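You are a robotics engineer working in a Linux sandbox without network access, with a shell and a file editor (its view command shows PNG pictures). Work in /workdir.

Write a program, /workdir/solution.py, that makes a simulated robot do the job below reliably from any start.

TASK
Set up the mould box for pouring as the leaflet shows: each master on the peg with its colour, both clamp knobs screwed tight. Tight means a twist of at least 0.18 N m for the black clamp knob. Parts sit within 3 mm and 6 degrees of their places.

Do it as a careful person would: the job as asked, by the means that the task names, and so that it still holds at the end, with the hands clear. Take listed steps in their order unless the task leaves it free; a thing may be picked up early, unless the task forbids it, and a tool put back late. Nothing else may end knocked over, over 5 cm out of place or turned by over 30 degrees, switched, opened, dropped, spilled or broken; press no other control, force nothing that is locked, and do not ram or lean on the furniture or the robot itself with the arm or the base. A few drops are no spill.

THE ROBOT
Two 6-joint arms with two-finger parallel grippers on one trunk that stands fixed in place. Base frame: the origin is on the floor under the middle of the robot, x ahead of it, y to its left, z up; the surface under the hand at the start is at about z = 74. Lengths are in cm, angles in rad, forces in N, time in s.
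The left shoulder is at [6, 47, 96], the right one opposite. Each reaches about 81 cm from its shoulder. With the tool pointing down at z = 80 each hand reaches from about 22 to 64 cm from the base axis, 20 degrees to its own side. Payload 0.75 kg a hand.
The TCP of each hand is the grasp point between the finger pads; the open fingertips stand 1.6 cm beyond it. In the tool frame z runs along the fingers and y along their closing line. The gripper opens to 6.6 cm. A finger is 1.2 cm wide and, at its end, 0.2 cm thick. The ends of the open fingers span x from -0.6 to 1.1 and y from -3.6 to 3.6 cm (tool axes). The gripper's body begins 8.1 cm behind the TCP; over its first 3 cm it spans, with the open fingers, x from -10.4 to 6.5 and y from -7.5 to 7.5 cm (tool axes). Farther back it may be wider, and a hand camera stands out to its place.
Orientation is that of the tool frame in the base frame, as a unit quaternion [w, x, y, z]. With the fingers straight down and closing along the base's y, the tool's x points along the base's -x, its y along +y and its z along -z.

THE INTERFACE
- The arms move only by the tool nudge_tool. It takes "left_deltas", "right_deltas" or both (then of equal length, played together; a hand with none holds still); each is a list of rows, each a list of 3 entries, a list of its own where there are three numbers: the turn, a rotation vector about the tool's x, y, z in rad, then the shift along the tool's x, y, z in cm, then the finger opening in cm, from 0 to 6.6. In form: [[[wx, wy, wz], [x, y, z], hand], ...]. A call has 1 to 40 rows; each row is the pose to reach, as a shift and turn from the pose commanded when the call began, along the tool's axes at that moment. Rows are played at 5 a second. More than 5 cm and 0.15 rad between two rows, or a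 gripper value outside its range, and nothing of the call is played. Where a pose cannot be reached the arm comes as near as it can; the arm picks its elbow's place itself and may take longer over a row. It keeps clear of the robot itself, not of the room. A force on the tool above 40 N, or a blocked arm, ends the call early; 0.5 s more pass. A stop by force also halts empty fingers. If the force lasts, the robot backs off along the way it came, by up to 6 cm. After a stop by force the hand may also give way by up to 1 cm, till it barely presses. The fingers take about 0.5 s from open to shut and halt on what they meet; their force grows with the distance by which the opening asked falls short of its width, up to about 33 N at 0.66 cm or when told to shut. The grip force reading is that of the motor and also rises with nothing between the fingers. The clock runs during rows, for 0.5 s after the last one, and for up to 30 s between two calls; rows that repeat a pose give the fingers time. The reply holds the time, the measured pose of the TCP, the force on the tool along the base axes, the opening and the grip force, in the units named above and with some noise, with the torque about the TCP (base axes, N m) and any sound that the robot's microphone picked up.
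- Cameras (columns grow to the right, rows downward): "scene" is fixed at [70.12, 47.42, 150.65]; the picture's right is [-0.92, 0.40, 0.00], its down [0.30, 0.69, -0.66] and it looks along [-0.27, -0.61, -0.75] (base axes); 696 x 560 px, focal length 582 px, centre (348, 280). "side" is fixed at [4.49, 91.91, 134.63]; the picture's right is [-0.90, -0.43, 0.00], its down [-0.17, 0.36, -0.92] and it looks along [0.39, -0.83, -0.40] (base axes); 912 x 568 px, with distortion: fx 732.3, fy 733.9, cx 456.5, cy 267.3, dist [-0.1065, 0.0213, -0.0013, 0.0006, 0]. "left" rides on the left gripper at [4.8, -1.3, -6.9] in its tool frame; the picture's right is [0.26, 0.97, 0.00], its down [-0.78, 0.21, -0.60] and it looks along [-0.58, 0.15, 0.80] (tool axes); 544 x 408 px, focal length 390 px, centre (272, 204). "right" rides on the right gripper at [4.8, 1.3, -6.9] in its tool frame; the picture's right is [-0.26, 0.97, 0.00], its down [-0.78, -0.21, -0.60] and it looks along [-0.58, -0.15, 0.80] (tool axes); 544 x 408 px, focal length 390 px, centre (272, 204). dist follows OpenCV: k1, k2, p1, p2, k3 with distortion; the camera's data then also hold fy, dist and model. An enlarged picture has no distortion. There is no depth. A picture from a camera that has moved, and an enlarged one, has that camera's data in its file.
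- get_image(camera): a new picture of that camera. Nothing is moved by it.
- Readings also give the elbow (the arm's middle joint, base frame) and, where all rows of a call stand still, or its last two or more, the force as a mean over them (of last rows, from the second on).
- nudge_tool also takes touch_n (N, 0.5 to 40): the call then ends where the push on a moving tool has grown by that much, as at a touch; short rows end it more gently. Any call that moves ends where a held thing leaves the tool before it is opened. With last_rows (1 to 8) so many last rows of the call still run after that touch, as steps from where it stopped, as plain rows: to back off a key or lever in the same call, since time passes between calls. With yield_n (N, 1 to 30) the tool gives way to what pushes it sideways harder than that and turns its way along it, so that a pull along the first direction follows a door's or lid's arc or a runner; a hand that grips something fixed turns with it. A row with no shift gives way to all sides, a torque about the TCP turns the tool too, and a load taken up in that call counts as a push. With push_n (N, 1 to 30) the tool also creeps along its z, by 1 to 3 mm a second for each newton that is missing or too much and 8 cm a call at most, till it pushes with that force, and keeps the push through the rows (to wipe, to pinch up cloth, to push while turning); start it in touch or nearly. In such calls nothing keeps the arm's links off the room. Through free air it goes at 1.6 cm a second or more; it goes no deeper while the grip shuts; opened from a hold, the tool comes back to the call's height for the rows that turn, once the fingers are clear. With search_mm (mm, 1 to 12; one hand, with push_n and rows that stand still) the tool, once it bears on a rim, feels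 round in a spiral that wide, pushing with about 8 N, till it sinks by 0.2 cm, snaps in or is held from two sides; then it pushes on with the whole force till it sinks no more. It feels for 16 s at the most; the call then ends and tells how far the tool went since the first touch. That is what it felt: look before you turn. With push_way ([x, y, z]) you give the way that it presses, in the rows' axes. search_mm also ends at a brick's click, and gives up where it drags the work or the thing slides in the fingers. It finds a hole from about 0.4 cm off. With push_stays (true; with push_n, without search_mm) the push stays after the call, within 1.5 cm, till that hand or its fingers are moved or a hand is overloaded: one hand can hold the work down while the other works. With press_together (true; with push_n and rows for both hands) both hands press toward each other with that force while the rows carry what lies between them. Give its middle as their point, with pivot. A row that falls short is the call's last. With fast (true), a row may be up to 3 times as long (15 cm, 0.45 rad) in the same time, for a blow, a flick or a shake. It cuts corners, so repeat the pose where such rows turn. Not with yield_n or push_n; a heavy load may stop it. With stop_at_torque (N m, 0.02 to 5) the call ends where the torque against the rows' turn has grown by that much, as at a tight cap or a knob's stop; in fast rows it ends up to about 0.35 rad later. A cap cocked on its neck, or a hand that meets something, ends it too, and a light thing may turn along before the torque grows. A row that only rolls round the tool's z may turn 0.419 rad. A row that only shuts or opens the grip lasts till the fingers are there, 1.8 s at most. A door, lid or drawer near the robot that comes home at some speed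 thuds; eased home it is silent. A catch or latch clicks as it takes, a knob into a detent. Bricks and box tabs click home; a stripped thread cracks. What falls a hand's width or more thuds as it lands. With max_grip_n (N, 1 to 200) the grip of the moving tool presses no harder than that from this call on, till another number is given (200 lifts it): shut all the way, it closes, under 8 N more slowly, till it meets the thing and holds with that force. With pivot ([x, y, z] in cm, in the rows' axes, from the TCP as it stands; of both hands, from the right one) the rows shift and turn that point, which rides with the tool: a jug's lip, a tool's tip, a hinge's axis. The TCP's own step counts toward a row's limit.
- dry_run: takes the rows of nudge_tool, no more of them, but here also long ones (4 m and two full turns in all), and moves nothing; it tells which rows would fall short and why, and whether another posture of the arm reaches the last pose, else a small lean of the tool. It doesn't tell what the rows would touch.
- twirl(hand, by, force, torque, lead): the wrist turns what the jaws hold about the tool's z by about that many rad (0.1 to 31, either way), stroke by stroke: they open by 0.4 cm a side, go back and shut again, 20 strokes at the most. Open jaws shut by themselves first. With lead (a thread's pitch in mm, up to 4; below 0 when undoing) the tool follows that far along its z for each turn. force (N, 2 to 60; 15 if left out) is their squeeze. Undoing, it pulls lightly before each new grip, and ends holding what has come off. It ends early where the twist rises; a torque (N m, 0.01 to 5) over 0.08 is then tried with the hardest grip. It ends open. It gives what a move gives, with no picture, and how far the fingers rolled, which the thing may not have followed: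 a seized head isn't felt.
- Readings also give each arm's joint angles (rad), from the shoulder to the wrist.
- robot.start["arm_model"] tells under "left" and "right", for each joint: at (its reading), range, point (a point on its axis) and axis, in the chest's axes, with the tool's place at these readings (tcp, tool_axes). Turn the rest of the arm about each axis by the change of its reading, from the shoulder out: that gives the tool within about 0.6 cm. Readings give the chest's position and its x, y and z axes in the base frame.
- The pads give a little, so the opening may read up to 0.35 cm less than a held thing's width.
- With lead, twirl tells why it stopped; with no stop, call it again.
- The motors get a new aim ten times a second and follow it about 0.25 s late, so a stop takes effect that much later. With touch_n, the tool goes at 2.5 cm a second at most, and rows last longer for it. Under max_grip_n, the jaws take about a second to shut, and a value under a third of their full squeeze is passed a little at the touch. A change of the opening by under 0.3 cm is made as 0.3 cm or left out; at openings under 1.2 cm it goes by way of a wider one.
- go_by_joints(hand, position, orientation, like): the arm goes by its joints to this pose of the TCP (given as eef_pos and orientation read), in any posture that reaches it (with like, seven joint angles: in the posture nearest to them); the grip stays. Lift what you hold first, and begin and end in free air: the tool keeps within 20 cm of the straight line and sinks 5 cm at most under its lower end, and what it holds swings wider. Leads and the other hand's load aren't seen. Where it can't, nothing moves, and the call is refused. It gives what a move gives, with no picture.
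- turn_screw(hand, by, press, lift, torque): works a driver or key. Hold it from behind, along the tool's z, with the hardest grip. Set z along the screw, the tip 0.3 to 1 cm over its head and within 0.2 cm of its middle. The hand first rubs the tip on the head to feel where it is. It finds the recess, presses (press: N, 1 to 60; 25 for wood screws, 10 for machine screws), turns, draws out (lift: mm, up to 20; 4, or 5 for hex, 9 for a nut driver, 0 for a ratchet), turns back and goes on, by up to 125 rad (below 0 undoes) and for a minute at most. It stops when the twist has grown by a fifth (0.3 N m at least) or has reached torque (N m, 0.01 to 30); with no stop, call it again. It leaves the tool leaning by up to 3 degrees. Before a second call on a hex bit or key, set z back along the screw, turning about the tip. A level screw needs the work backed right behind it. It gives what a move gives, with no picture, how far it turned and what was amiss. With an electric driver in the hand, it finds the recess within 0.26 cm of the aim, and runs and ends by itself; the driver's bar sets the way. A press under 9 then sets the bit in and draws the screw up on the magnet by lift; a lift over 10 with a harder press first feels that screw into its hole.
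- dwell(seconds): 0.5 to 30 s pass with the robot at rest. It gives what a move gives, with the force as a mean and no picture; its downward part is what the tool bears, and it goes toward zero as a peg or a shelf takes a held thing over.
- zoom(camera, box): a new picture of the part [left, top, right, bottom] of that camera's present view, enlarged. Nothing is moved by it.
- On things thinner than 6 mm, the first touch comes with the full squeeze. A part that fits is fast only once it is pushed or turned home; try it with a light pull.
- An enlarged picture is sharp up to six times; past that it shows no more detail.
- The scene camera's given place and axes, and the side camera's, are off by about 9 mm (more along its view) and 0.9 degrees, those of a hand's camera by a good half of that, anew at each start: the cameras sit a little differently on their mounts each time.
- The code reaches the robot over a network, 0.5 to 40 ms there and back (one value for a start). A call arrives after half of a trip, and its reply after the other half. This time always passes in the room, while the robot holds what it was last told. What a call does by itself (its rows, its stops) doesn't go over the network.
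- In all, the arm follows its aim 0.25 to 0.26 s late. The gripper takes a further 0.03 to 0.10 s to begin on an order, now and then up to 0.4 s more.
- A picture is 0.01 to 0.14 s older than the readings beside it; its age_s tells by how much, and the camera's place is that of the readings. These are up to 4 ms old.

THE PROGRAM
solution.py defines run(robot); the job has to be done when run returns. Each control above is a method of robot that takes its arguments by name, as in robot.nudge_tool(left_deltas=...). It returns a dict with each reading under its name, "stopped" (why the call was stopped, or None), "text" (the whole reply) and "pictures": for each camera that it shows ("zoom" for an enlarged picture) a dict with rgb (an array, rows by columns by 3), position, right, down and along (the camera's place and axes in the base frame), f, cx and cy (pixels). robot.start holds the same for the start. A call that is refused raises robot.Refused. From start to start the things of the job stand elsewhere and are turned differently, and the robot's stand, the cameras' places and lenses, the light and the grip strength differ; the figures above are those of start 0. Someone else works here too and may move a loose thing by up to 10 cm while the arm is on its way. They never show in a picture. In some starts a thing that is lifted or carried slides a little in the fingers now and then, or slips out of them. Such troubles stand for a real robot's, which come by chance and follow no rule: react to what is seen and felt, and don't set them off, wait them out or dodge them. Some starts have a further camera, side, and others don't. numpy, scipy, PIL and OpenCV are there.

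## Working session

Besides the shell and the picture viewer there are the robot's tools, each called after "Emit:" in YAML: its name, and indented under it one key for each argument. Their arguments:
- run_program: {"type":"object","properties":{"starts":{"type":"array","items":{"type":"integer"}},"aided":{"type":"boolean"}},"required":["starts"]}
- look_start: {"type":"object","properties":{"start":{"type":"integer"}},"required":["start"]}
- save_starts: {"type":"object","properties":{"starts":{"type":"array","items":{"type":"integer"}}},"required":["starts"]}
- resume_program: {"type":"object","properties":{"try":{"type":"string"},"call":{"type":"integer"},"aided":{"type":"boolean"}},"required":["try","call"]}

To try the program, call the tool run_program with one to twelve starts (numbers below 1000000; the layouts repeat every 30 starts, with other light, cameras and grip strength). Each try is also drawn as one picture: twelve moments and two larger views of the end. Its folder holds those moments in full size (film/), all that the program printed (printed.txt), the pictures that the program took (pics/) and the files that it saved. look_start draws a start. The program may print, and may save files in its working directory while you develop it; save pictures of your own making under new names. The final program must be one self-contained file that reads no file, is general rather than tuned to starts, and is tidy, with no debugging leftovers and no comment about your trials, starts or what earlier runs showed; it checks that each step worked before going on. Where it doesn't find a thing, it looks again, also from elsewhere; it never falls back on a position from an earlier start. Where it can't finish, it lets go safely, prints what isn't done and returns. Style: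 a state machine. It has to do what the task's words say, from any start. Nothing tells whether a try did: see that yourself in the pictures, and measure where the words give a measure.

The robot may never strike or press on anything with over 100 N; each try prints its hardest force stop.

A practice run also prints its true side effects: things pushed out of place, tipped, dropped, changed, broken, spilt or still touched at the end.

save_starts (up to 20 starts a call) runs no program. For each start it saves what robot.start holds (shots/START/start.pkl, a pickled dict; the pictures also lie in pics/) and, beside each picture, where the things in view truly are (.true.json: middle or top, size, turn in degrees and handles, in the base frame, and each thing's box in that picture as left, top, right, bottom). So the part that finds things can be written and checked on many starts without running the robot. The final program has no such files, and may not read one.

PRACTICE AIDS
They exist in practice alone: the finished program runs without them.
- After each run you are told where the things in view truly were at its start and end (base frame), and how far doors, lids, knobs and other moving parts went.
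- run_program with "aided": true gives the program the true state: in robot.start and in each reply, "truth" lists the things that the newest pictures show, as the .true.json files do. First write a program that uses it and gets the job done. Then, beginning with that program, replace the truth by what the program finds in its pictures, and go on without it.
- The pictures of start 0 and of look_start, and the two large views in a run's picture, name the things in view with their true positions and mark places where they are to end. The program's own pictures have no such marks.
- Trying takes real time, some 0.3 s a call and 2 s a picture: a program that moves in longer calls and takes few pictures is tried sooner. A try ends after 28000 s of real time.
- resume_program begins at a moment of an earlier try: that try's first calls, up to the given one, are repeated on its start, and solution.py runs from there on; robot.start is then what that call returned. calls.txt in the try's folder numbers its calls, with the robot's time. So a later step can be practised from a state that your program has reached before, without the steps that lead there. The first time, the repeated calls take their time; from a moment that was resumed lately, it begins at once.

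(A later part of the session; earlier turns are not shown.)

Emit:
run_program:
  starts: [78,81,82,83]
  aided: true

```text
start 78: the program ran to its end; ended at 786 s after 446 calls; force stops 0; side effects: none; picture: runs/046_start78/film.png
truly, at the start (base frame, cm): mould box base middle [51.7, -13.9, 78.4], turned 172.0 degrees; grey nozzle master middle [48.3, 4.9, 76.1], turned -89.0 degrees; red nose master middle [48.1, 17.3, 76.2], turned -89.0 degrees; yellow tank master middle [48.2, 11.1, 76.2], turned -89.0 degrees; long mould wall middle [66.2, 14.8, 77.0], turned -89.0 degrees; short mould wall middle [55.6, 16.7, 77.0], turned -89.0 degrees; long mould wall middle [61.2, 14.8, 77.0], turned -89.0 degrees; short mould wall middle [55.7, 6.7, 77.0], turned -89.0 degrees; green clamp cross middle [61.7, -38.8, 75.7], turned -96.0 degrees; orange pouring cup middle [49.4, -31.3, 76.3], turned -96.0 degrees; black clamp knob middle [48.7, -38.1, 75.2], turned -96.0 degrees; black clamp knob middle [48.0, -44.2, 75.2], turned -96.0 degrees; grey mould tray middle [54.7, -38.0, 74.8], turned -96.0 degrees; cream mould tray middle [56.2, 11.2, 74.7], turned -89.0 degrees
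truly, at the end (base frame, cm): mould box base middle [29.7, 2.5, 78.4], turned 154.0 degrees; grey nozzle master middle [32.7, 1.0, 77.1], turned -143.0 degrees; red nose master middle [29.7, 2.4, 77.2], turned 103.0 degrees; yellow tank master middle [26.7, 4.0, 77.2], turned -67.0 degrees; long mould wall middle [66.1, 14.8, 77.0], turned -89.0 degrees; short mould wall middle [55.6, 16.7, 77.0], turned -89.0 degrees; long mould wall middle [61.1, 14.7, 77.0], turned -89.0 degrees; short mould wall middle [55.7, 6.7, 77.0], turned -89.0 degrees; green clamp cross middle [61.6, -38.8, 75.7], turned -96.0 degrees; orange pouring cup middle [49.1, -31.7, 76.3], turned -95.0 degrees; black clamp knob middle [48.6, -38.3, 75.2], turned -96.0 degrees; black clamp knob middle [48.0, -44.5, 75.2], turned -96.0 degrees; blue t-shirt middle [53.7, 40.8, 78.6], its own corners (two of the hem, then the upper outer ends) [[54.3, 43.5, 78.6], [44.5, 39.6, 74.1], [52.2, 43.3, 74.1], [60.3, 29.2, 74.1]], the middle of its top edge [52.7, 37.7, 74.7], 12% lying open; grey mould tray middle [54.6, -38.3, 74.8], turned -95.0 degrees; cream mould tray middle [56.2, 11.1, 74.7], turned -89.0 degrees; yellow duster middle [49.3, -67.6, 75.6], its own corners [[53.8, -64.3, 74.1], [60.3, -73.0, 74.1], [39.9, -63.6, 74.5], [38.1, -60.3, 75.1]], 24% lying open
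Setback: stopped in row 18 (right hand): the held thing left the tool; the commanded pose is now the measured one
Setback: stopped in row 9 (right hand): the held thing left the tool; the commanded pose is now the measured one
Setback: test drop
Setback: the grey master is not to be seen in its place
Setback: the grey master is not to be seen in its place
Setback: the grey master is not to be seen in its place
Setback: test drop
Setback: the yellow master is not to be seen in its place
Setback: the yellow master is not to be seen in its place
Setback: the yellow master is not to be seen in its place
Setback: test drop
Setback: the red master is not to be seen in its place
Setback: the red master is not to be seen in its place
Setback: the red master is not to be seen in its place
Setback: stopped in row 3 (left hand): the held thing left the tool; the commanded pose is now the measured one
The mould box is set up.

start 81: the program ran to its end; ended at 419 s after 237 calls; force stops 1, the hardest at 49 N; side effects: none; picture: runs/046_start81/film.png
truly, at the start (base frame, cm): mould box base middle [57.4, -5.2, 78.4], turned -94.0 degrees; grey nozzle master middle [48.0, 15.8, 76.1], turned -90.0 degrees; red nose master middle [48.0, 28.2, 76.2], turned -90.0 degrees; yellow tank master middle [48.0, 22.0, 76.2], turned -90.0 degrees; long mould wall middle [66.0, 25.5, 77.0], turned -90.0 degrees; short mould wall middle [55.5, 27.5, 77.0], turned -90.0 degrees; long mould wall middle [61.0, 25.5, 77.0], turned -90.0 degrees; short mould wall middle [55.5, 17.5, 77.0], turned -90.0 degrees; green clamp cross middle [61.6, -29.4, 75.7], turned -91.0 degrees; orange pouring cup middle [48.7, -23.2, 76.3], turned -91.0 degrees; black clamp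 knob middle [48.6, -30.0, 75.2], turned -91.0 degrees; black clamp knob middle [48.5, -36.2, 75.2], turned -91.0 degrees; cream mould tray middle [56.0, 22.0, 74.7], turned -90.0 degrees; grey mould tray middle [54.6, -29.3, 74.8], turned -91.0 degrees; blue t-shirt middle [53.7, 50.8, 78.6], its own corners (two of the hem, then the upper outer ends) [[54.3, 53.5, 78.6], [44.5, 49.6, 74.1], [52.2, 53.3, 74.1], [60.3, 39.2, 74.1]], the middle of its top edge [52.7, 47.7, 74.7], 12% lying open
truly, at the end (base frame, cm): mould box base middle [25.4, 3.6, 78.4], turned -121.0 degrees; grey nozzle master middle [27.2, 6.5, 77.1], turned -138.0 degrees; red nose master middle [48.0, 28.2, 76.2], turned -90.0 degrees; yellow tank master middle [23.1, -2.5, 76.5], turned 143.0 degrees; long mould wall middle [66.0, 25.5, 77.0], turned -90.0 degrees; short mould wall middle [55.5, 27.5, 77.0], turned -90.0 degrees; long mould wall middle [61.0, 25.5, 77.0], turned -90.0 degrees; short mould wall middle [55.5, 17.5, 77.0], turned -90.0 degrees; green clamp cross middle [61.1, -30.0, 75.7], turned -88.0 degrees; orange pouring cup middle [47.8, -24.7, 76.3], turned -87.0 degrees; black clamp knob middle [48.2, -31.0, 75.2], turned -88.0 degrees; black clamp knob middle [48.3, -37.3, 75.2], turned -88.0 degrees; blue t-shirt middle [53.7, 50.8, 78.6], its own corners (two of the hem, then the upper outer ends) [[54.3, 53.5, 78.6], [44.5, 49.6, 74.1], [52.2, 53.3, 74.1], [60.3, 39.2, 74.1]], the middle of its top edge [52.7, 47.7, 74.7], 12% lying open; grey mould tray middle [54.0, -30.5, 74.8], turned -88.0 degrees; yellow duster middle [49.3, -57.6, 75.6], its own corners [[53.8, -54.3, 74.1], [60.3, -63.0, 74.1], [39.9, -53.6, 74.5], [38.1, -50.3, 75.1]], 24% lying open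; cream mould tray middle [56.0, 22.0, 74.7], turned -90.0 degrees
Setback: stopped in row 10 (right hand): the held thing left the tool; the commanded pose is now the measured one
Setback: test drop
Setback: test drop
Setback: the yellow master is not to be seen in its place
Setback: the yellow master is not to be seen in its place
Setback: the yellow master is not to be seen in its place
Setback: no grasp on the yellow master
Setback: no grasp on the yellow master
Setback: missed the yellow master
Setback: stopped in row 3 (left hand): the arm was blocked (hand on something outside); the commanded pose is now the measured one
Setback: stopped in row 5 (left hand): the arm was blocked (hand on something outside); the commanded pose is now the measured one
Setback: stopped in row 5 (left hand): the force on the tool passed its limit at 49 N (the readings are from after the stop); the commanded pose is now the measured one
Not done: yellow master, red master, long wall, long wall, short wall, short wall, cross, knob, knob, cup

start 82: the program ran to its end; ended at 651 s after 384 calls; force stops 0; side effects: none; picture: runs/046_start82/film.png
truly, at the start (base frame, cm): mould box base middle [55.5, 1.9, 78.4], turned -146.0 degrees; grey nozzle master middle [48.0, 20.8, 76.1], turned -90.0 degrees; red nose master middle [48.0, 33.2, 76.2], turned -90.0 degrees; yellow tank master middle [48.0, 27.0, 76.2], turned -90.0 degrees; long mould wall middle [66.0, 30.5, 77.0], turned -90.0 degrees; short mould wall middle [55.5, 32.5, 77.0], turned -90.0 degrees; long mould wall middle [61.0, 30.5, 77.0], turned -90.0 degrees; short mould wall middle [55.5, 22.5, 77.0], turned -90.0 degrees; green clamp cross middle [62.3, -28.9, 75.7], turned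 -91.0 degrees; orange pouring cup middle [49.5, -22.6, 76.3], turned -91.0 degrees; black clamp knob middle [49.3, -29.4, 75.2], turned -91.0 degrees; black clamp knob middle [49.2, -35.6, 75.2], turned -91.0 degrees; cream mould tray middle [56.0, 27.0, 74.7], turned -90.0 degrees; blue t-shirt middle [53.7, 55.8, 78.6], its own corners (two of the hem, then the upper outer ends) [[54.3, 58.5, 78.6], [44.5, 54.6, 74.1], [52.2, 58.3, 74.1], [60.3, 44.2, 74.1]], the middle of its top edge [52.7, 52.7, 74.7], 12% lying open
truly, at the end (base frame, cm): mould box base middle [27.6, 3.6, 78.4], turned -135.0 degrees; grey nozzle master middle [30.0, 6.0, 77.1], turned -180.0 degrees; red nose master middle [27.7, 3.6, 77.2], turned 46.0 degrees; yellow tank master middle [25.3, 1.2, 77.2], turned -38.0 degrees; long mould wall middle [65.8, 30.8, 77.0], turned -93.0 degrees; short mould wall middle [55.4, 33.1, 77.0], turned -93.0 degrees; long mould wall middle [60.8, 31.0, 77.0], turned -93.0 degrees; short mould wall middle [54.8, 23.1, 77.0], turned -93.0 degrees; green clamp cross middle [62.3, -28.9, 75.7], turned -91.0 degrees; orange pouring cup middle [49.5, -22.6, 76.3], turned -91.0 degrees; black clamp knob middle [49.3, -29.4, 75.2], turned -91.0 degrees; black clamp knob middle [49.2, -35.6, 75.2], turned -91.0 degrees; yellow duster middle [49.3, -52.6, 75.6], its own corners [[53.8, -49.3, 74.1], [60.3, -58.0, 74.1], [39.9, -48.6, 74.5], [38.1, -45.3, 75.1]], 24% lying open; grey mould tray middle [55.3, -28.8, 74.8], turned -91.0 degrees; cream mould tray middle [55.5, 27.9, 74.7], turned -94.0 degrees; blue t-shirt middle [53.7, 55.8, 78.6], its own corners (two of the hem, then the upper outer ends) [[54.3, 58.5, 78.6], [44.5, 54.6, 74.1], [52.2, 58.3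, 74.1], [60.3, 44.2, 74.1]], the middle of its top edge [52.7, 52.7, 74.7], 12% lying open
Setback: stopped in row 10 (left hand): the held thing left the tool; the commanded pose is now the measured one
Setback: test drop
Setback: the grey master is not to be seen in its place
Setback: the grey master is not to be seen in its place
Setback: the grey master is not to be seen in its place
Setback: no grasp on the grey master
Setback: test drop
Setback: test drop
The mould box is set up.

start 83: the program ran to its end; ended at 438 s after 261 calls; force stops 0; side effects: none; picture: runs/046_start83/film.png
truly, at the start (base frame, cm): mould box base middle [48.8, -7.2, 78.4], turned -175.0 degrees; grey nozzle master middle [48.0, 15.8, 76.1], turned -90.0 degrees; red nose master middle [48.0, 28.2, 76.2], turned -90.0 degrees; yellow tank master middle [48.0, 22.0, 76.2], turned -90.0 degrees; long mould wall middle [66.0, 25.5, 77.0], turned -90.0 degrees; short mould wall middle [55.5, 27.5, 77.0], turned -90.0 degrees; long mould wall middle [61.0, 25.5, 77.0], turned -90.0 degrees; short mould wall middle [55.5, 17.5, 77.0], turned -90.0 degrees; green clamp cross middle [62.3, -31.9, 75.7], turned -95.0 degrees; orange pouring cup middle [49.9, -24.7, 76.3], turned -95.0 degrees; black clamp knob middle [49.3, -31.5, 75.2], turned -95.0 degrees; black clamp knob middle [48.7, -37.6, 75.2], turned -95.0 degrees; cream mould tray middle [56.0, 22.0, 74.7], turned -90.0 degrees; grey mould tray middle [55.4, -31.2, 74.8], turned -95.0 degrees
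truly, at the end (base frame, cm): mould box base middle [28.8, -0.7, 78.4], turned 168.0 degrees; grey nozzle master middle [32.2, -1.4, 77.1], turned 41.0 degrees; red nose master middle [28.8, -0.7, 77.2], turned -103.0 degrees; yellow tank master middle [25.5, -0.1, 77.2], turned 172.0 degrees; long mould wall middle [66.0, 25.5, 77.0], turned -90.0 degrees; short mould wall middle [55.5, 27.5, 77.0], turned -90.0 degrees; long mould wall middle [61.0, 25.5, 77.0], turned -90.0 degrees; short mould wall middle [55.5, 17.5, 77.0], turned -90.0 degrees; green clamp cross middle [62.3, -31.9, 75.7], turned -95.0 degrees; orange pouring cup middle [49.9, -24.7, 76.3], turned -95.0 degrees; black clamp knob middle [49.3, -31.5, 75.2], turned -95.0 degrees; black clamp knob middle [48.7, -37.6, 75.2], turned -95.0 degrees; blue t-shirt middle [53.7, 50.8, 78.6], its own corners (two of the hem, then the upper outer ends) [[54.3, 53.5, 78.6], [44.5, 49.6, 74.1], [52.2, 53.3, 74.1], [60.3, 39.2, 74.1]], the middle of its top edge [52.7, 47.7, 74.7], 12% lying open; grey mould tray middle [55.4, -31.2, 74.8], turned -95.0 degrees; yellow duster middle [49.3, -57.6, 75.6], its own corners [[53.8, -54.3, 74.1], [60.3, -63.0, 74.1], [39.9, -53.6, 74.5], [38.1, -50.3, 75.1]], 24% lying open; cream mould tray middle [56.0, 22.0, 74.7], turned -90.0 degrees
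Setback: stopped in row 7 (left hand): the held thing left the tool; the commanded pose is now the measured one
Setback: test drop
Setback: test drop
Setback: test drop
The mould box is set up.
```

```bash
cd /workdir; ls; ls dev; wc -l dev/p*.py; cat dev/mk.sh
```

```text
__pycache__
all_truth.txt
dev
dev_bak10
dev_bak8
dev_bak9
l
la
lib0.py
pics
rr
runs
shots
solution.py
start0
v
basefits.pkl
bf2.pkl
ck.py
common.py
d_debug.py
dl.py
dn.py
e1.py
ed.py
f1.py
f10.py
f11.py
f12.py
f13.py
f14.py
f2.py
f3.py
f4.py
f5.py
f6.py
f7.py
f8.py
f9.py
g1.py
g10.py
g2.py
g3.py
g4.py
g5.py
g6.py
g7.py
g8.py
g9.py
h1.py
h2.py
h3.py
h4.py
hp.py
k1.py
k2.py
lf.pkl
lint.py
m1.py
m2.py
m3.py
m4.py
meas0.py
mk.sh
mont.py
old
p0_head.py
p1_solid.py
p2_fingers.py
p2_shapes.py
p3_vision.py
p4_arm.py
p4_chain.py
p5_grasp.py
p5b_find.py
p6_job.py
p7_states.py
plot.py
r1.py
r2.py
r3.py
r4.py
r5.py
r6.py
r6b.py
r7.py
r8.py
r9.py
riv.py
rp.py
shapes2.pkl
shapes2.py
shapes_par.py
sl.py
st.py
t1.py
t10.py
t11.py
t12.py
t13.py
t14.py
t15.py
t16.py
t2.py
t3.py
t4.py
t5.py
t6.py
t7.py
t8.py
t9.py
tc.py
x_drop.py
   100 dev/p0_head.py
    81 dev/p1_solid.py
    16 dev/p2_fingers.py
    79 dev/p2_shapes.py
   294 dev/p3_vision.py
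   346 dev/p4_arm.py
    36 dev/p4_chain.py
    93 dev/p5_grasp.py
    73 dev/p5b_find.py
   459 dev/p6_job.py
   487 dev/p7_states.py
    13 dev/plot.py
  2077 total
#!/bin/bash
# mk.sh [RUN CALL [STATE]] ; EXTRA=file
cd /workdir/dev; cat p0_head.py p1_solid.py p2_shapes.py p3_vision.py p4_arm.py p5_grasp.py p5b_find.py p6_job.py p7_states.py d_debug.py $EXTRA > ../solution.py
if [ -n "$1" ]; then echo "RESUME = '$(ls /workdir/runs/$1*/s$(printf %04d $2).pkl)', ${3:-None}" >> ../solution.py; fi
python3 -m py_compile ../solution.py
```

```bash
cd /workdir; cat dev/p7_states.py
```

```text
# ---------------------------------------------------------------- the job

TRAY_PULL = 3.2            # how far the walls' tray may be drawn nearer
KNOB_GAPE = 5.2            # the opening at which the fingers roll round a knob
GRIPS = (0.2, -1.2, -2.6)  # rolls of the hand that meet the knob's lobes in three different ways
THREAD = 38.0              # how far a knob turns from the thread's start to the cross
AIMS = [[(0, 0), (0, 0), (0, 1.3), (0, -1.3)],    # in each go, where to aim a part, in units of its play
        [(0, 0), (1.1, 0), (-1.1, 0), (0, 0)],
        [(0, 0), (0.6, 2.2), (-0.6, -2.2), (0, 0)]]
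TIGHT, FIRM = 0.18, 0.37   # N m: the twist asked for, and the reading aimed at, which has the wrist's friction in it


class Job(Bench):
    """The state machine. Each state is a method that returns the next one; a Setback leads to recover."""

    def __init__(self, robot):
        super().__init__(robot)
        self.calibrated = False
        self.hint, self.phantoms, self.doubted = None, [], []
        self.states = self.setbacks = 0
        self.worker = None
        self.tray_drawn = False
        self.troubles = Setback, robot.Refused, np.linalg.LinAlgError

    def advance(self, state):
        """Runs one state and returns the next. A step that takes too many states or setbacks is given up."""
        self.states += 1
        if self.states > 100 or self.setbacks > 9:
            return self.give_up()
        try:
            return state()
        except self.troubles as trouble:
            note('SETBACK', trouble)  #D
            print('Setback:', trouble)
            return self.recover

    def prepare(self):
        """Finds where each camera sits on its hand."""
        for arm in self.arms.values():
            for x, y in ((33, 36), (32, 26), (27, 20)):
                self.travel(arm, tool((x, y * arm.sign, 94)))
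                if arm.find_mount():
                    break
        return self.find_base

    def find_base(self):
        spots = SPOTS if self.base is None else [self.base[:2, 3], *sorted(SPOTS, key=lambda s: norm(s - self.base[:2, 3]))]
        for spot in spots:
            view = self.overlook(spot)
            fit = view and (self.base is not None and self.fit_base(view) or search_base(view, self.assembly(), spot, [PLATFORM]))
            if fit:
                show('base', view, [(BASE, fit.T)])  #D
                self.base, self.base_known = level(fit.T, PLATE), True
                return self.bring_base
        raise Setback('the base is not to be seen')

    def bring_base(self):
        """Draws the box by a post, a wall or its cross to where the arms reach the places of the coming steps."""
        if self.misfit(self.base) < 0:
            return self.resume
        planned = self.base
        arm, grasp, width, way = self.plan_drag()
        note('drag', arm.side, pr(self.base)[[0, 1, 5]], self.misfit(self.base), 'tip', apply(grasp, TIP), grasp[2, 2], 'by', way)  #D
        self.park(self.other(arm))
        self.travel(arm, arm.within(back(planned @ grasp, 12)))
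        self.learn(arm, anew=True)
        if norm(offset(self.base, planned)[:3]) > 3:
            return self.bring_base
        T = self.base @ grasp
        arm.move(back(T, 3.5), opening=width + 1.4)
        arm.move(T, speed=1.5)
        arm.grip(0, max_grip_n=200)
        note('handle width', arm.width, po(arm.T, T))  #D
        if abs(arm.width + 0.05 - width) > 0.4:
            raise Setback('missed the grip on the box')
        try:
            arm.drag(shifted(T, way + (max(arm.T[2, 3] - T[2, 3], 0) + 0.1) * UP))
        finally:
            self.base = level(arm.T @ inverse(grasp), PLATE)
        arm.grip(width + 1.4)
        arm.move(back(arm.T, 3), speed=1.5)
        self.travel(arm, arm.within(arm.aimed(self.base[:3, 3], tool(yaw=-arm.sign * 0.7), 30)))
        self.learn(arm, anew=True)
        if norm(offset(self.base, planned)[:2]) < 0.3 * norm(way):
            raise Setback('the box does not follow')
        return self.bring_base

    def resume(self):
        """Takes the job up where it stands."""
        if not self.calibrated:
            return self.calibrate
        if self.thing and self.thing.arm:
            return self.carry
        return self.revisit if self.thing and self.thing.placed else self.survey

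    def calibrate(self):
        """Looks at the base from several sides with each hand, which tells the errors of the joints' readings."""
        self.calibration.forget_base()
        for arm in self.arms.values():
            self.park(self.other(arm))
            for yaw, distance, pitch, x, y in ((0, 26, 0, 0, 3), (1.57, 24, -0.35, -2, 0), (2.15, 28, 0.55, 0, 0)):
                point = self.base[:3, 3] + [x, y * arm.sign, 0]
                self.travel(arm, arm.within(arm.aimed(point, tool(yaw=-arm.sign * yaw, pitch=pitch), distance)))
                self.learn(arm)
        note('zero', [a.zero / DEG for a in self.arms.values()], pr(self.base), pr(ROBOT.true('base')))  #D
        self.calibrated, self.setbacks = True, 0
        return self.survey

    def survey(self):
        """Looks over the table, from the likeliest spot outward, till each part that is still to be fitted is found."""
        spots = TRAY_SPOTS if self.hint is None else [self.hint + step for step in ROUNDABOUT]
        spots = spots + sorted(SPOTS, key=lambda s: norm(s - (self.base[:2, 3] if self.hint is None else self.hint)))
        aside = 4 * min(self.setbacks, 1) * np.array([np.cos(2.4 * self.setbacks), np.sin(2.4 * self.setbacks)])
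        for spot in spots:
            view = self.overlook(spot + aside) if self.missing() else None
            for kind in self.missing() if view else ():
                self.spot_parts(view, kind)
            if view: show('survey', view, [t.body for t in self.loose[::-1]])  #D
        self.hint = None
        if self.missing() and self.phantoms:
            self.hint, self.phantoms = self.phantoms[-1].T[:2, 3], []
            return self.survey
        return self.next_step

    def spot_parts(self, view, kind):
        """Notes the missing parts of a kind that a picture shows, except where one has just been sought in vain."""
        radius, fallen = 0.8 * KINDS[kind].half + 1.5, self.setbacks and self.step is not None and kind == STEPS[self.step][0]
        for point in seeds(view, MATERIALS[SHAPES[kind][0].material], radius, self.around()):
            on_plate = (np.abs(apply(inverse(self.base), point)) < BASE[0].high)[:2].all()
            point[2] = PLATE if on_plate else TRAY + (0.4 if fallen else 0.9) * (kind == 'cross')
            tilts = TILTS.get(kind, (0,)) if fallen else (0,)
            fit = kind in self.missing() and search(view, kind, point, radius, self.around(), tilts)
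            if not fit or any(t.kind == kind and norm(offset(t.T, fit.T)[:2]) < 1.5 for t in self.phantoms):
                continue
            rival = kind in LOOK_ALIKE and search(view, LOOK_ALIKE[kind], np.r_[fit.T[:2, 3], point[2]], radius, self.around())
            if not (rival and rival.support > fit.support):
                self.loose.append(Thing(kind, fit.T))
                note('FOUND', kind, pr(fit.T), 'true', ROBOT.nearest(kind, fit.T))  #D

    def next_step(self):
        self.thing = None
        self.step = next((k for k in range(len(STEPS)) if k not in self.done), None)
        if self.step is None:
            return self.finish
        if self.misfit(self.base) > 0:
            return self.bring_base
        things = [t for t in self.loose if t.kind == STEPS[self.step][0]]
        if not things:
            self.loose = []
            raise Setback(f'the {STEPS[self.step][0]} is not to be seen')
        self.thing = min(things, key=lambda t: t.T[0, 3])
        return self.pick

    def forget(self, thing):
        """Forgets a part's place, which the next survey will look at first."""
        self.hint, self.thing = thing.body[1][:2, 3], None
        self.loose.remove(thing)

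    def doubt(self, thing):
        """Forgets a part that a nearer look does not show. The second time at one spot, that spot is shunned."""
        if any(t.kind == thing.kind and norm(offset(t.T, thing.T)[:2]) < 2 for t in self.doubted):
            self.phantoms.append(thing)
        self.doubted.append(thing)
        self.forget(thing)

    def approach(self, thing, arm, over):
        """Looks at a part on the way to the pose over, given in its frame; tells whether it is still where it was."""
        planned, lookout = thing.T, self.lookout(arm, thing, arm.within(thing.T @ over))
        self.make_room(arm, planned @ over)
        for last in (False, True):
            self.travel(arm, lookout)
            if not self.see(arm, thing):
                self.doubt(thing)
                return False
            if norm(offset(thing.T, planned) * [1, 1, 1, 5, 5, 5]) > 1.8:
                return False
            self.travel(arm, arm.within(thing.T @ over), KINDS[thing.kind].width + 3)
            if self.see_close(arm, thing) or last:
                return True

    def take_hold(self, thing, arm, grasp, leaning):
        """Grips a part as planned; tells whether it was still there to be gripped so."""
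        T = thing.T @ leaning @ grasp
        top = max(apply(thing.T, s.points)[:, 2].max() for s in SHAPES[thing.kind])
        clear = (top + 0.9 - apply(T, TIP)[2]) / -T[2, 2]
        note('plan', thing.kind, arm.side, 'tip', apply(grasp, TIP), 'way', grasp[:3, 2], 'lean', pr(leaning)[3], arm.chain.stretch(T))  #D
        self.missed.append(T)
        if not self.approach(thing, arm, back(leaning @ grasp, clear)):
            self.missed.pop()
            return False
        T = thing.T @ leaning @ grasp
        arm.move(back(T, clear), opening=gape(thing.kind, grasp, leaning))
        arm.move(T, speed=1.2)
        arm.settle(T, 0.3, 1)
        arm.grip(0, max_grip_n=KINDS[thing.kind].grip)
        note('at grasp', po(arm.T, T), 'width', arm.width)  #D
        if not fits_grip(thing.kind, arm.width):
            raise Setback(f'missed the {thing.kind}')
        self.missed.pop()
        return True

    def pick(self):
        thing = self.thing
        plan = self.plan(thing)
        if plan is None and 'wall' in thing.kind and not self.tray_drawn:
            return self.draw_tray
        plan = plan or self.plan(thing, leans=(10, 13, 16))
        if plan is None:
            self.forget(thing)
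            raise Setback(f'no grasp on the {thing.kind}')
        arm, grasp, leaning = plan
        self.seat, self.rise = STEPS[self.step][1], 0
        self.choose_seat(arm, grasp)
        if not self.take_hold(thing, *plan):
            return self.survey
        thing.taken_from, self.worker = arm.T, arm
        thing.arm, thing.held = arm, inverse(arm.T) @ thing.T @ leaning
        thing.held[1, 3] = 0
        arm.move(shifted(arm.T, 2.4 * UP), speed=0.8)
        arm.move(arm.within(shifted(arm.T, 3.7 * UP)), speed=1.5)
        if not self.holds():
            raise Setback(f'lost the {thing.kind}')
        return self.carry

    def draw_tray(self):
        """Draws the walls' tray a little nearer by another wall that stands in it, to bring a far wall in reach."""
        far = self.thing
        walls = [t for t in self.loose if 'wall' in t.kind and t is not far and norm(offset(t.T, far.T)[:3]) < 16]
        walls.sort(key=lambda t: abs(offset(t.T, far.T)[:3] @ far.T[:3, 0]))
        wall, plan = next(((t, plan) for t in walls if (plan := self.plan(t, leans=(0, 4)))), (None, None))
        if plan is None:
            self.tray_drawn = True
            return self.pick
        if not self.take_hold(wall, *plan):
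            return self.survey
        arm, start, across = plan[0], plan[0].T, wall.T[:3, 1]
        self.tray_drawn = True
        arm.drag(shifted(start, -TRAY_PULL * np.sign(across[0]) * across))
        for thing in (far, *walls):
            thing.T = shifted(thing.T, offset(arm.T, start)[:3] * [1, 1, 0])
        arm.grip(2.4)
        arm.move(arm.within(back(arm.T, 3.5)), speed=1.5)
        return self.pick

    def carry(self):
        """Takes the held part to over its seat, with the other hand's camera watching."""
        thing, kind, arm = self.thing, KINDS[self.thing.kind], self.thing.arm
        if self.misfit(self.base) > 1:
            return self.bring_base
        grasp = inverse(thing.held)
        if askew(thing.kind, grasp):
            return self.stand_up
        self.choose_seat(arm, grasp)
        note('seat', pr(self.seat), self.rise)  #D
        entering = self.base @ shifted(self.seat, kind.entry * UP)
        self.watch(arm, (SHAPES[thing.kind], entering), grasp, self.setbacks)
        self.travel(arm, self.raised(arm, self.goal(kind.entry + 1.5)))
        view = self.other(arm).look()
        view.fixed += [hand(arm.T, arm.width)]
        seen = self.see_base(view, [thing.body]).T
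        if norm(offset(seen, self.base) * [1, 1, 0, 0, 0, 10]) > 1.5:
            self.base = level(seen, PLATE)
            return self.carry
        return self.insert

    def stand_up(self):
        """Sets a part that was picked up lying down on the free table, to take it afresh from there."""
        thing, arm = self.thing, self.thing.arm
        rests = self.rests(arm, thing.kind, inverse(thing.held))
        if not rests:
            raise Setback(f'no room to stand the {thing.kind} up')
        T = min(rests, key=lambda r: r[0])[1]
        self.make_room(arm, T)
        self.travel(arm, shifted(T, 1.5 * UP))
        arm.settle(shifted(T, 1.5 * UP), 0.3, 2)
        arm.move(T, speed=0.5)
        arm.settle(T, 0.25, 2)
        arm.slacken()
        note('STAND', pr(thing.body[1]), po(arm.T, T), arm.T[2, 2], arm.reply[arm.side + '_force'])  #D
        thing.T, thing.arm = thing.body[1], None
        if thing.T[2, 2] > np.cos(30 * DEG):
            thing.T = flat(*thing.T[:2, 3], TABLE)
        arm.grip(arm.width + 2.5)
        arm.move(back(arm.T, 4), speed=1.5)
        return self.pick

    def insert(self):
        """Lines the part up just over its guide and lowers it lightly; lifts and aims again where it bears on a rim."""
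        thing, kind, arm = self.thing, KINDS[self.thing.kind], self.thing.arm
        for attempt in range(4):
            arm.move(self.goal(kind.entry + 1.5), speed=1.5)
            self.measure_held()
            aside = np.multiply(kind.play, AIMS[self.setbacks % len(AIMS)][attempt])
            for _ in range(3):
                arm.move(self.goal(kind.entry + 0.5, aside), speed=1.0)
                if 0.25 < self.progress()[2, 3] - kind.entry < 0.9:
                    break
            arm.trim(thing.held, self.goal(kind.entry, aside) @ thing.held, kind.play, kind.half)
            before = self.progress()
            arm.lower(before[2, 3] - kind.entry + 0.75, 4)
            for _ in range(2):
                if self.progress()[2, 3] > kind.entry - 0.55 and arm.bearing < 4.5:
                    note('  again', pr(self.progress()), arm.reply[arm.side + '_force'])  #D
                    arm.lower(0.35, 2)
            note('PECK', thing.kind, attempt, aside, pr(before), '->', pr(self.progress()), arm.reply[arm.side + '_force'])  #D
            self.measure_held()
            if 0.12 < kind.entry - self.heights().max() < 0.35 and arm.bearing < 9:
                arm.lower(0.45, 2)
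                note('  deeper', pr(self.progress()), arm.reply[arm.side + '_force'])  #D
                self.measure_held()
            if kind.entry - self.heights().max() >= 0.35 and norm(self.progress()[:2, 3]) < 0.5:
                return self.seat_part
        raise Setback(f'the {thing.kind} does not go in')

    def measure_held(self):
        thing = self.thing
        if not (self.holds() and self.measure(thing.arm)):
            raise Setback(f'the {thing.kind} is not to be seen in the hand')
        note('SEEN', pr(self.progress()), 'depth', KINDS[thing.kind].entry - self.heights(), 'true', ROBOT.miss(thing.kind, self.seat))  #D

    def seat_part(self):
        """Lets the part down to its seat and, if it went there, lets go of it."""
        thing, arm = self.thing, self.worker
        if thing.kind != 'knob':
            arm.move(self.goal(self.rise), speed=0.6)
        note('home', pr(self.progress()), arm.reply[arm.side + '_force'])  #D
        arm.slacken()
        if thing.kind != 'knob' and self.measure(arm) and not self.sits((KINDS[thing.kind].entry + self.rise) / 2 + 0.1):
            note('STUCK', pr(self.progress()), self.heights(), 'true', ROBOT.miss(thing.kind, self.seat))  #D
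            raise Setback(f'the {thing.kind} is stuck')
        thing.arm, thing.T, thing.placed = None, self.base @ self.seat, True
        if thing.kind == 'knob':
            return self.screw
        roomy = (arm.width + more for more in (2.4, 1.9, 1.4, 1.1) if clearance([hand(arm.T, arm.width + more)], self.box()) > 0.15)
        arm.grip(next(roomy, arm.width + 0.8))
        note('released', arm.opening)  #D
        arm.move(shifted(arm.T, 5 * UP), speed=1.5)
        return self.check

    def check(self):
        """Looks whether the part sits in its place. If looks from other sides agree that it does not, it is taken up again."""
        thing, seen = self.thing, self.measure(self.worker)
        note('CHECK', thing.kind, seen, pr(self.progress()), self.heights(), 'true', ROBOT.miss(thing.kind, self.seat))  #D
        if thing.turned > 2 * np.pi:
            # A knob on its thread stays there. If it came tight too high up, it is tried once more.
            return self.screw if thing.tightened < (2 if seen and not self.sits(0.25) else 1) else self.tick_off
        if seen and self.sits(1.2 if thing.kind == 'knob' else 0.5 if KINDS[thing.kind].half else 0.4):
            return self.screw if thing.kind == 'knob' else self.tick_off
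        thing.doubts += 1
        if thing.doubts >= (2 if seen else 3):
            thing.placed, thing.doubts = False, 0
            if not seen:
                self.forget(thing)
        raise Setback(f'the {thing.kind} is not to be seen in its place')

    def tick_off(self):
        self.loose.remove(self.thing)
        self.done.add(self.step)
        self.states = self.setbacks = 0
        self.phantoms, self.doubted = [], []
        return self.next_step

    def screw(self):
        """Runs the knob down stroke by stroke, with a light grip, till the twist rises at the thread's end."""
        thing, arm = self.thing, self.worker
        if thing.turned > 4 * THREAD:
            raise Setback('the knob does not come tight')
        for _ in range(9):
            self.take_knob(-2.85, 11)
            start, count = arm.rolled, int((2.85 - arm.rolled) / 0.13)
            turns = [pose(TIP) @ flat(0, 0, 0, 0.13 * k) @ pose(-TIP) for k in range(1, count + 1)]
            arm.move(*(arm.T @ T for T in turns), speed=4, stop_at_torque=0.1)
            thing.turned += max(arm.rolled - start, 2)
            self.rep('turned')  #D
            if arm.stopped and thing.turned > THREAD / 2:
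                break
        return self.tighten

    def rep(self, tag):  #D
        arm = self.worker; k = inverse(arm.T) @ self.base @ self.seat; m = ROBOT.miss('knob', self.seat)  #D
        note(tag, 'rod', k[:3, 3], 'w', arm.width, 'twist', arm.twist, 'roll', arm.rolled, 'turned', self.thing.turned, 'true', None if m is None else m[[2, 5]], pr(ROBOT.true('base'))[[0, 1, 5]])  #D

    def take_knob(self, rolled, force):
        """Lets go of the knob, rolls the hand to this angle and grips again, centred on the rod."""
        arm = self.worker
        arm.grip(KNOB_GAPE)
        arm.roll(rolled - arm.rolled)
        rise = 0.6 * max(1 - self.thing.turned / THREAD, 0)
        self.thing.T = self.base @ shifted(self.seat, rise * UP)
        self.sight(arm)
        if self.misfit(self.base) > 0.6:
            raise Setback('the box has drifted')
        arm.settle(tool(apply(self.base @ self.seat, (0.55 + 0.7 * rise) * UP), yaw_of(arm.T) + np.pi), 0.15, 3)
        arm.grip(0, max_grip_n=force)
        if abs(arm.width - 2.75) > 0.3:
            raise Setback('a bad grip on the knob')

    def tighten(self):
        """Turns the knob home with the hardest grip, and tries it again from fresh grips."""
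        arm, peaks = self.worker, []
        while len(peaks) < 3 or (min(peaks[-2:]) < FIRM and len(peaks) < 6):
            self.take_knob(GRIPS[len(peaks) % 3], 200)
            peaks.append(self.wring())
            self.rep(f'wrung {peaks[-1]:.2f}')  #D
            if peaks[-1] < TIGHT:
                return self.screw
        if np.median(peaks[-3:]) < TIGHT + 0.08:
            raise Setback('the fingers slip on the knob')
        arm.grip(KNOB_GAPE)
        arm.move(shifted(arm.T, 4 * UP), speed=1.5)
        self.thing.tightened += 1
        return self.check

    def wring(self):
        """Turns in small steps till the twist is firm or the fingers have passed a lobe; returns the highest twist."""
        arm, start, peak = self.worker, self.worker.rolled, 0.0
        trace = []  #D
        for _ in range(45):
            arm.roll(np.clip((FIRM + 0.08 - arm.twist) / 7, 0.018, 0.05))
            trace.append(round(100 * arm.twist))  #D
            peak = max(peak, arm.twist)
            if peak > FIRM or arm.rolled - start > (1.1 if peak > TIGHT - 0.05 else 0.4):
                break
        note('trace', *trace)  #D
        arm.slacken()
        return peak

    def revisit(self):
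        """Brings both hands back to a part that was let go in its place."""
        thing, arm = self.thing, self.worker
        over = tool(apply(self.base, self.seat[:3, 3] * [1, 1, 0]) + 10.5 * UP, -arm.sign * (0.7 + thing.doubts % 2))
        self.watch(arm, thing.body, inverse(thing.T) @ over, self.setbacks)
        self.travel(arm, arm.within(over), KNOB_GAPE)
        return self.check

    def recover(self):
        """Brings both hands back into free air; a part that has left the fingers is looked for where it was last."""
        thing = self.thing
        self.setbacks += 1
        if thing and thing.arm and not self.holds():
            thing.T, thing.arm = thing.body[1], None
            thing.placed = norm(self.progress()[:2, 3]) < 1
            if not thing.placed:
                self.forget(thing)
        self.withdraw()
        return self.bring_base if self.base_known else self.find_base

    def withdraw(self):
        """Lifts the hands straight up, opening an empty one a little first, and parks them."""
        for arm in self.arms.values():
            if lowest([hand(arm.T, arm.width)]) < CRUISE - 0.5:
                if not self.load(arm):
                    arm.grip(max(arm.width, 0.6) + 0.8)
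                arm.move(self.raised(arm, arm.T), speed=1.5)
        for arm in sorted(self.arms.values(), key=lambda a: -a.sign * a.T[1, 3]):
            self.park(arm)

    def give_up(self):
        """Sets a held part down where it was taken from, and draws the hands back."""
        thing = self.thing
        with contextlib.suppress(*self.troubles):
            if thing and thing.arm:
                arm = thing.arm
                self.make_room(arm, thing.taken_from)
                self.travel(arm, arm.within(shifted(thing.taken_from, 3 * UP)))
                arm.move(shifted(thing.taken_from, 0.2 * UP), speed=0.8)
                thing.arm = None
        with contextlib.suppress(*self.troubles):
            self.withdraw()
        print('Not done:', ', '.join(kind for k, (kind, _) in enumerate(STEPS) if k not in self.done))
        return None

    def finish(self):
        self.withdraw()
        print('The mould box is set up.')
        return None


def run(robot):
    robot = debug_robot(robot)  #D
    job = Job(robot)
    state = job.prepare
    while state:
        debug_save(state)  #D
        state = job.advance(state)
```

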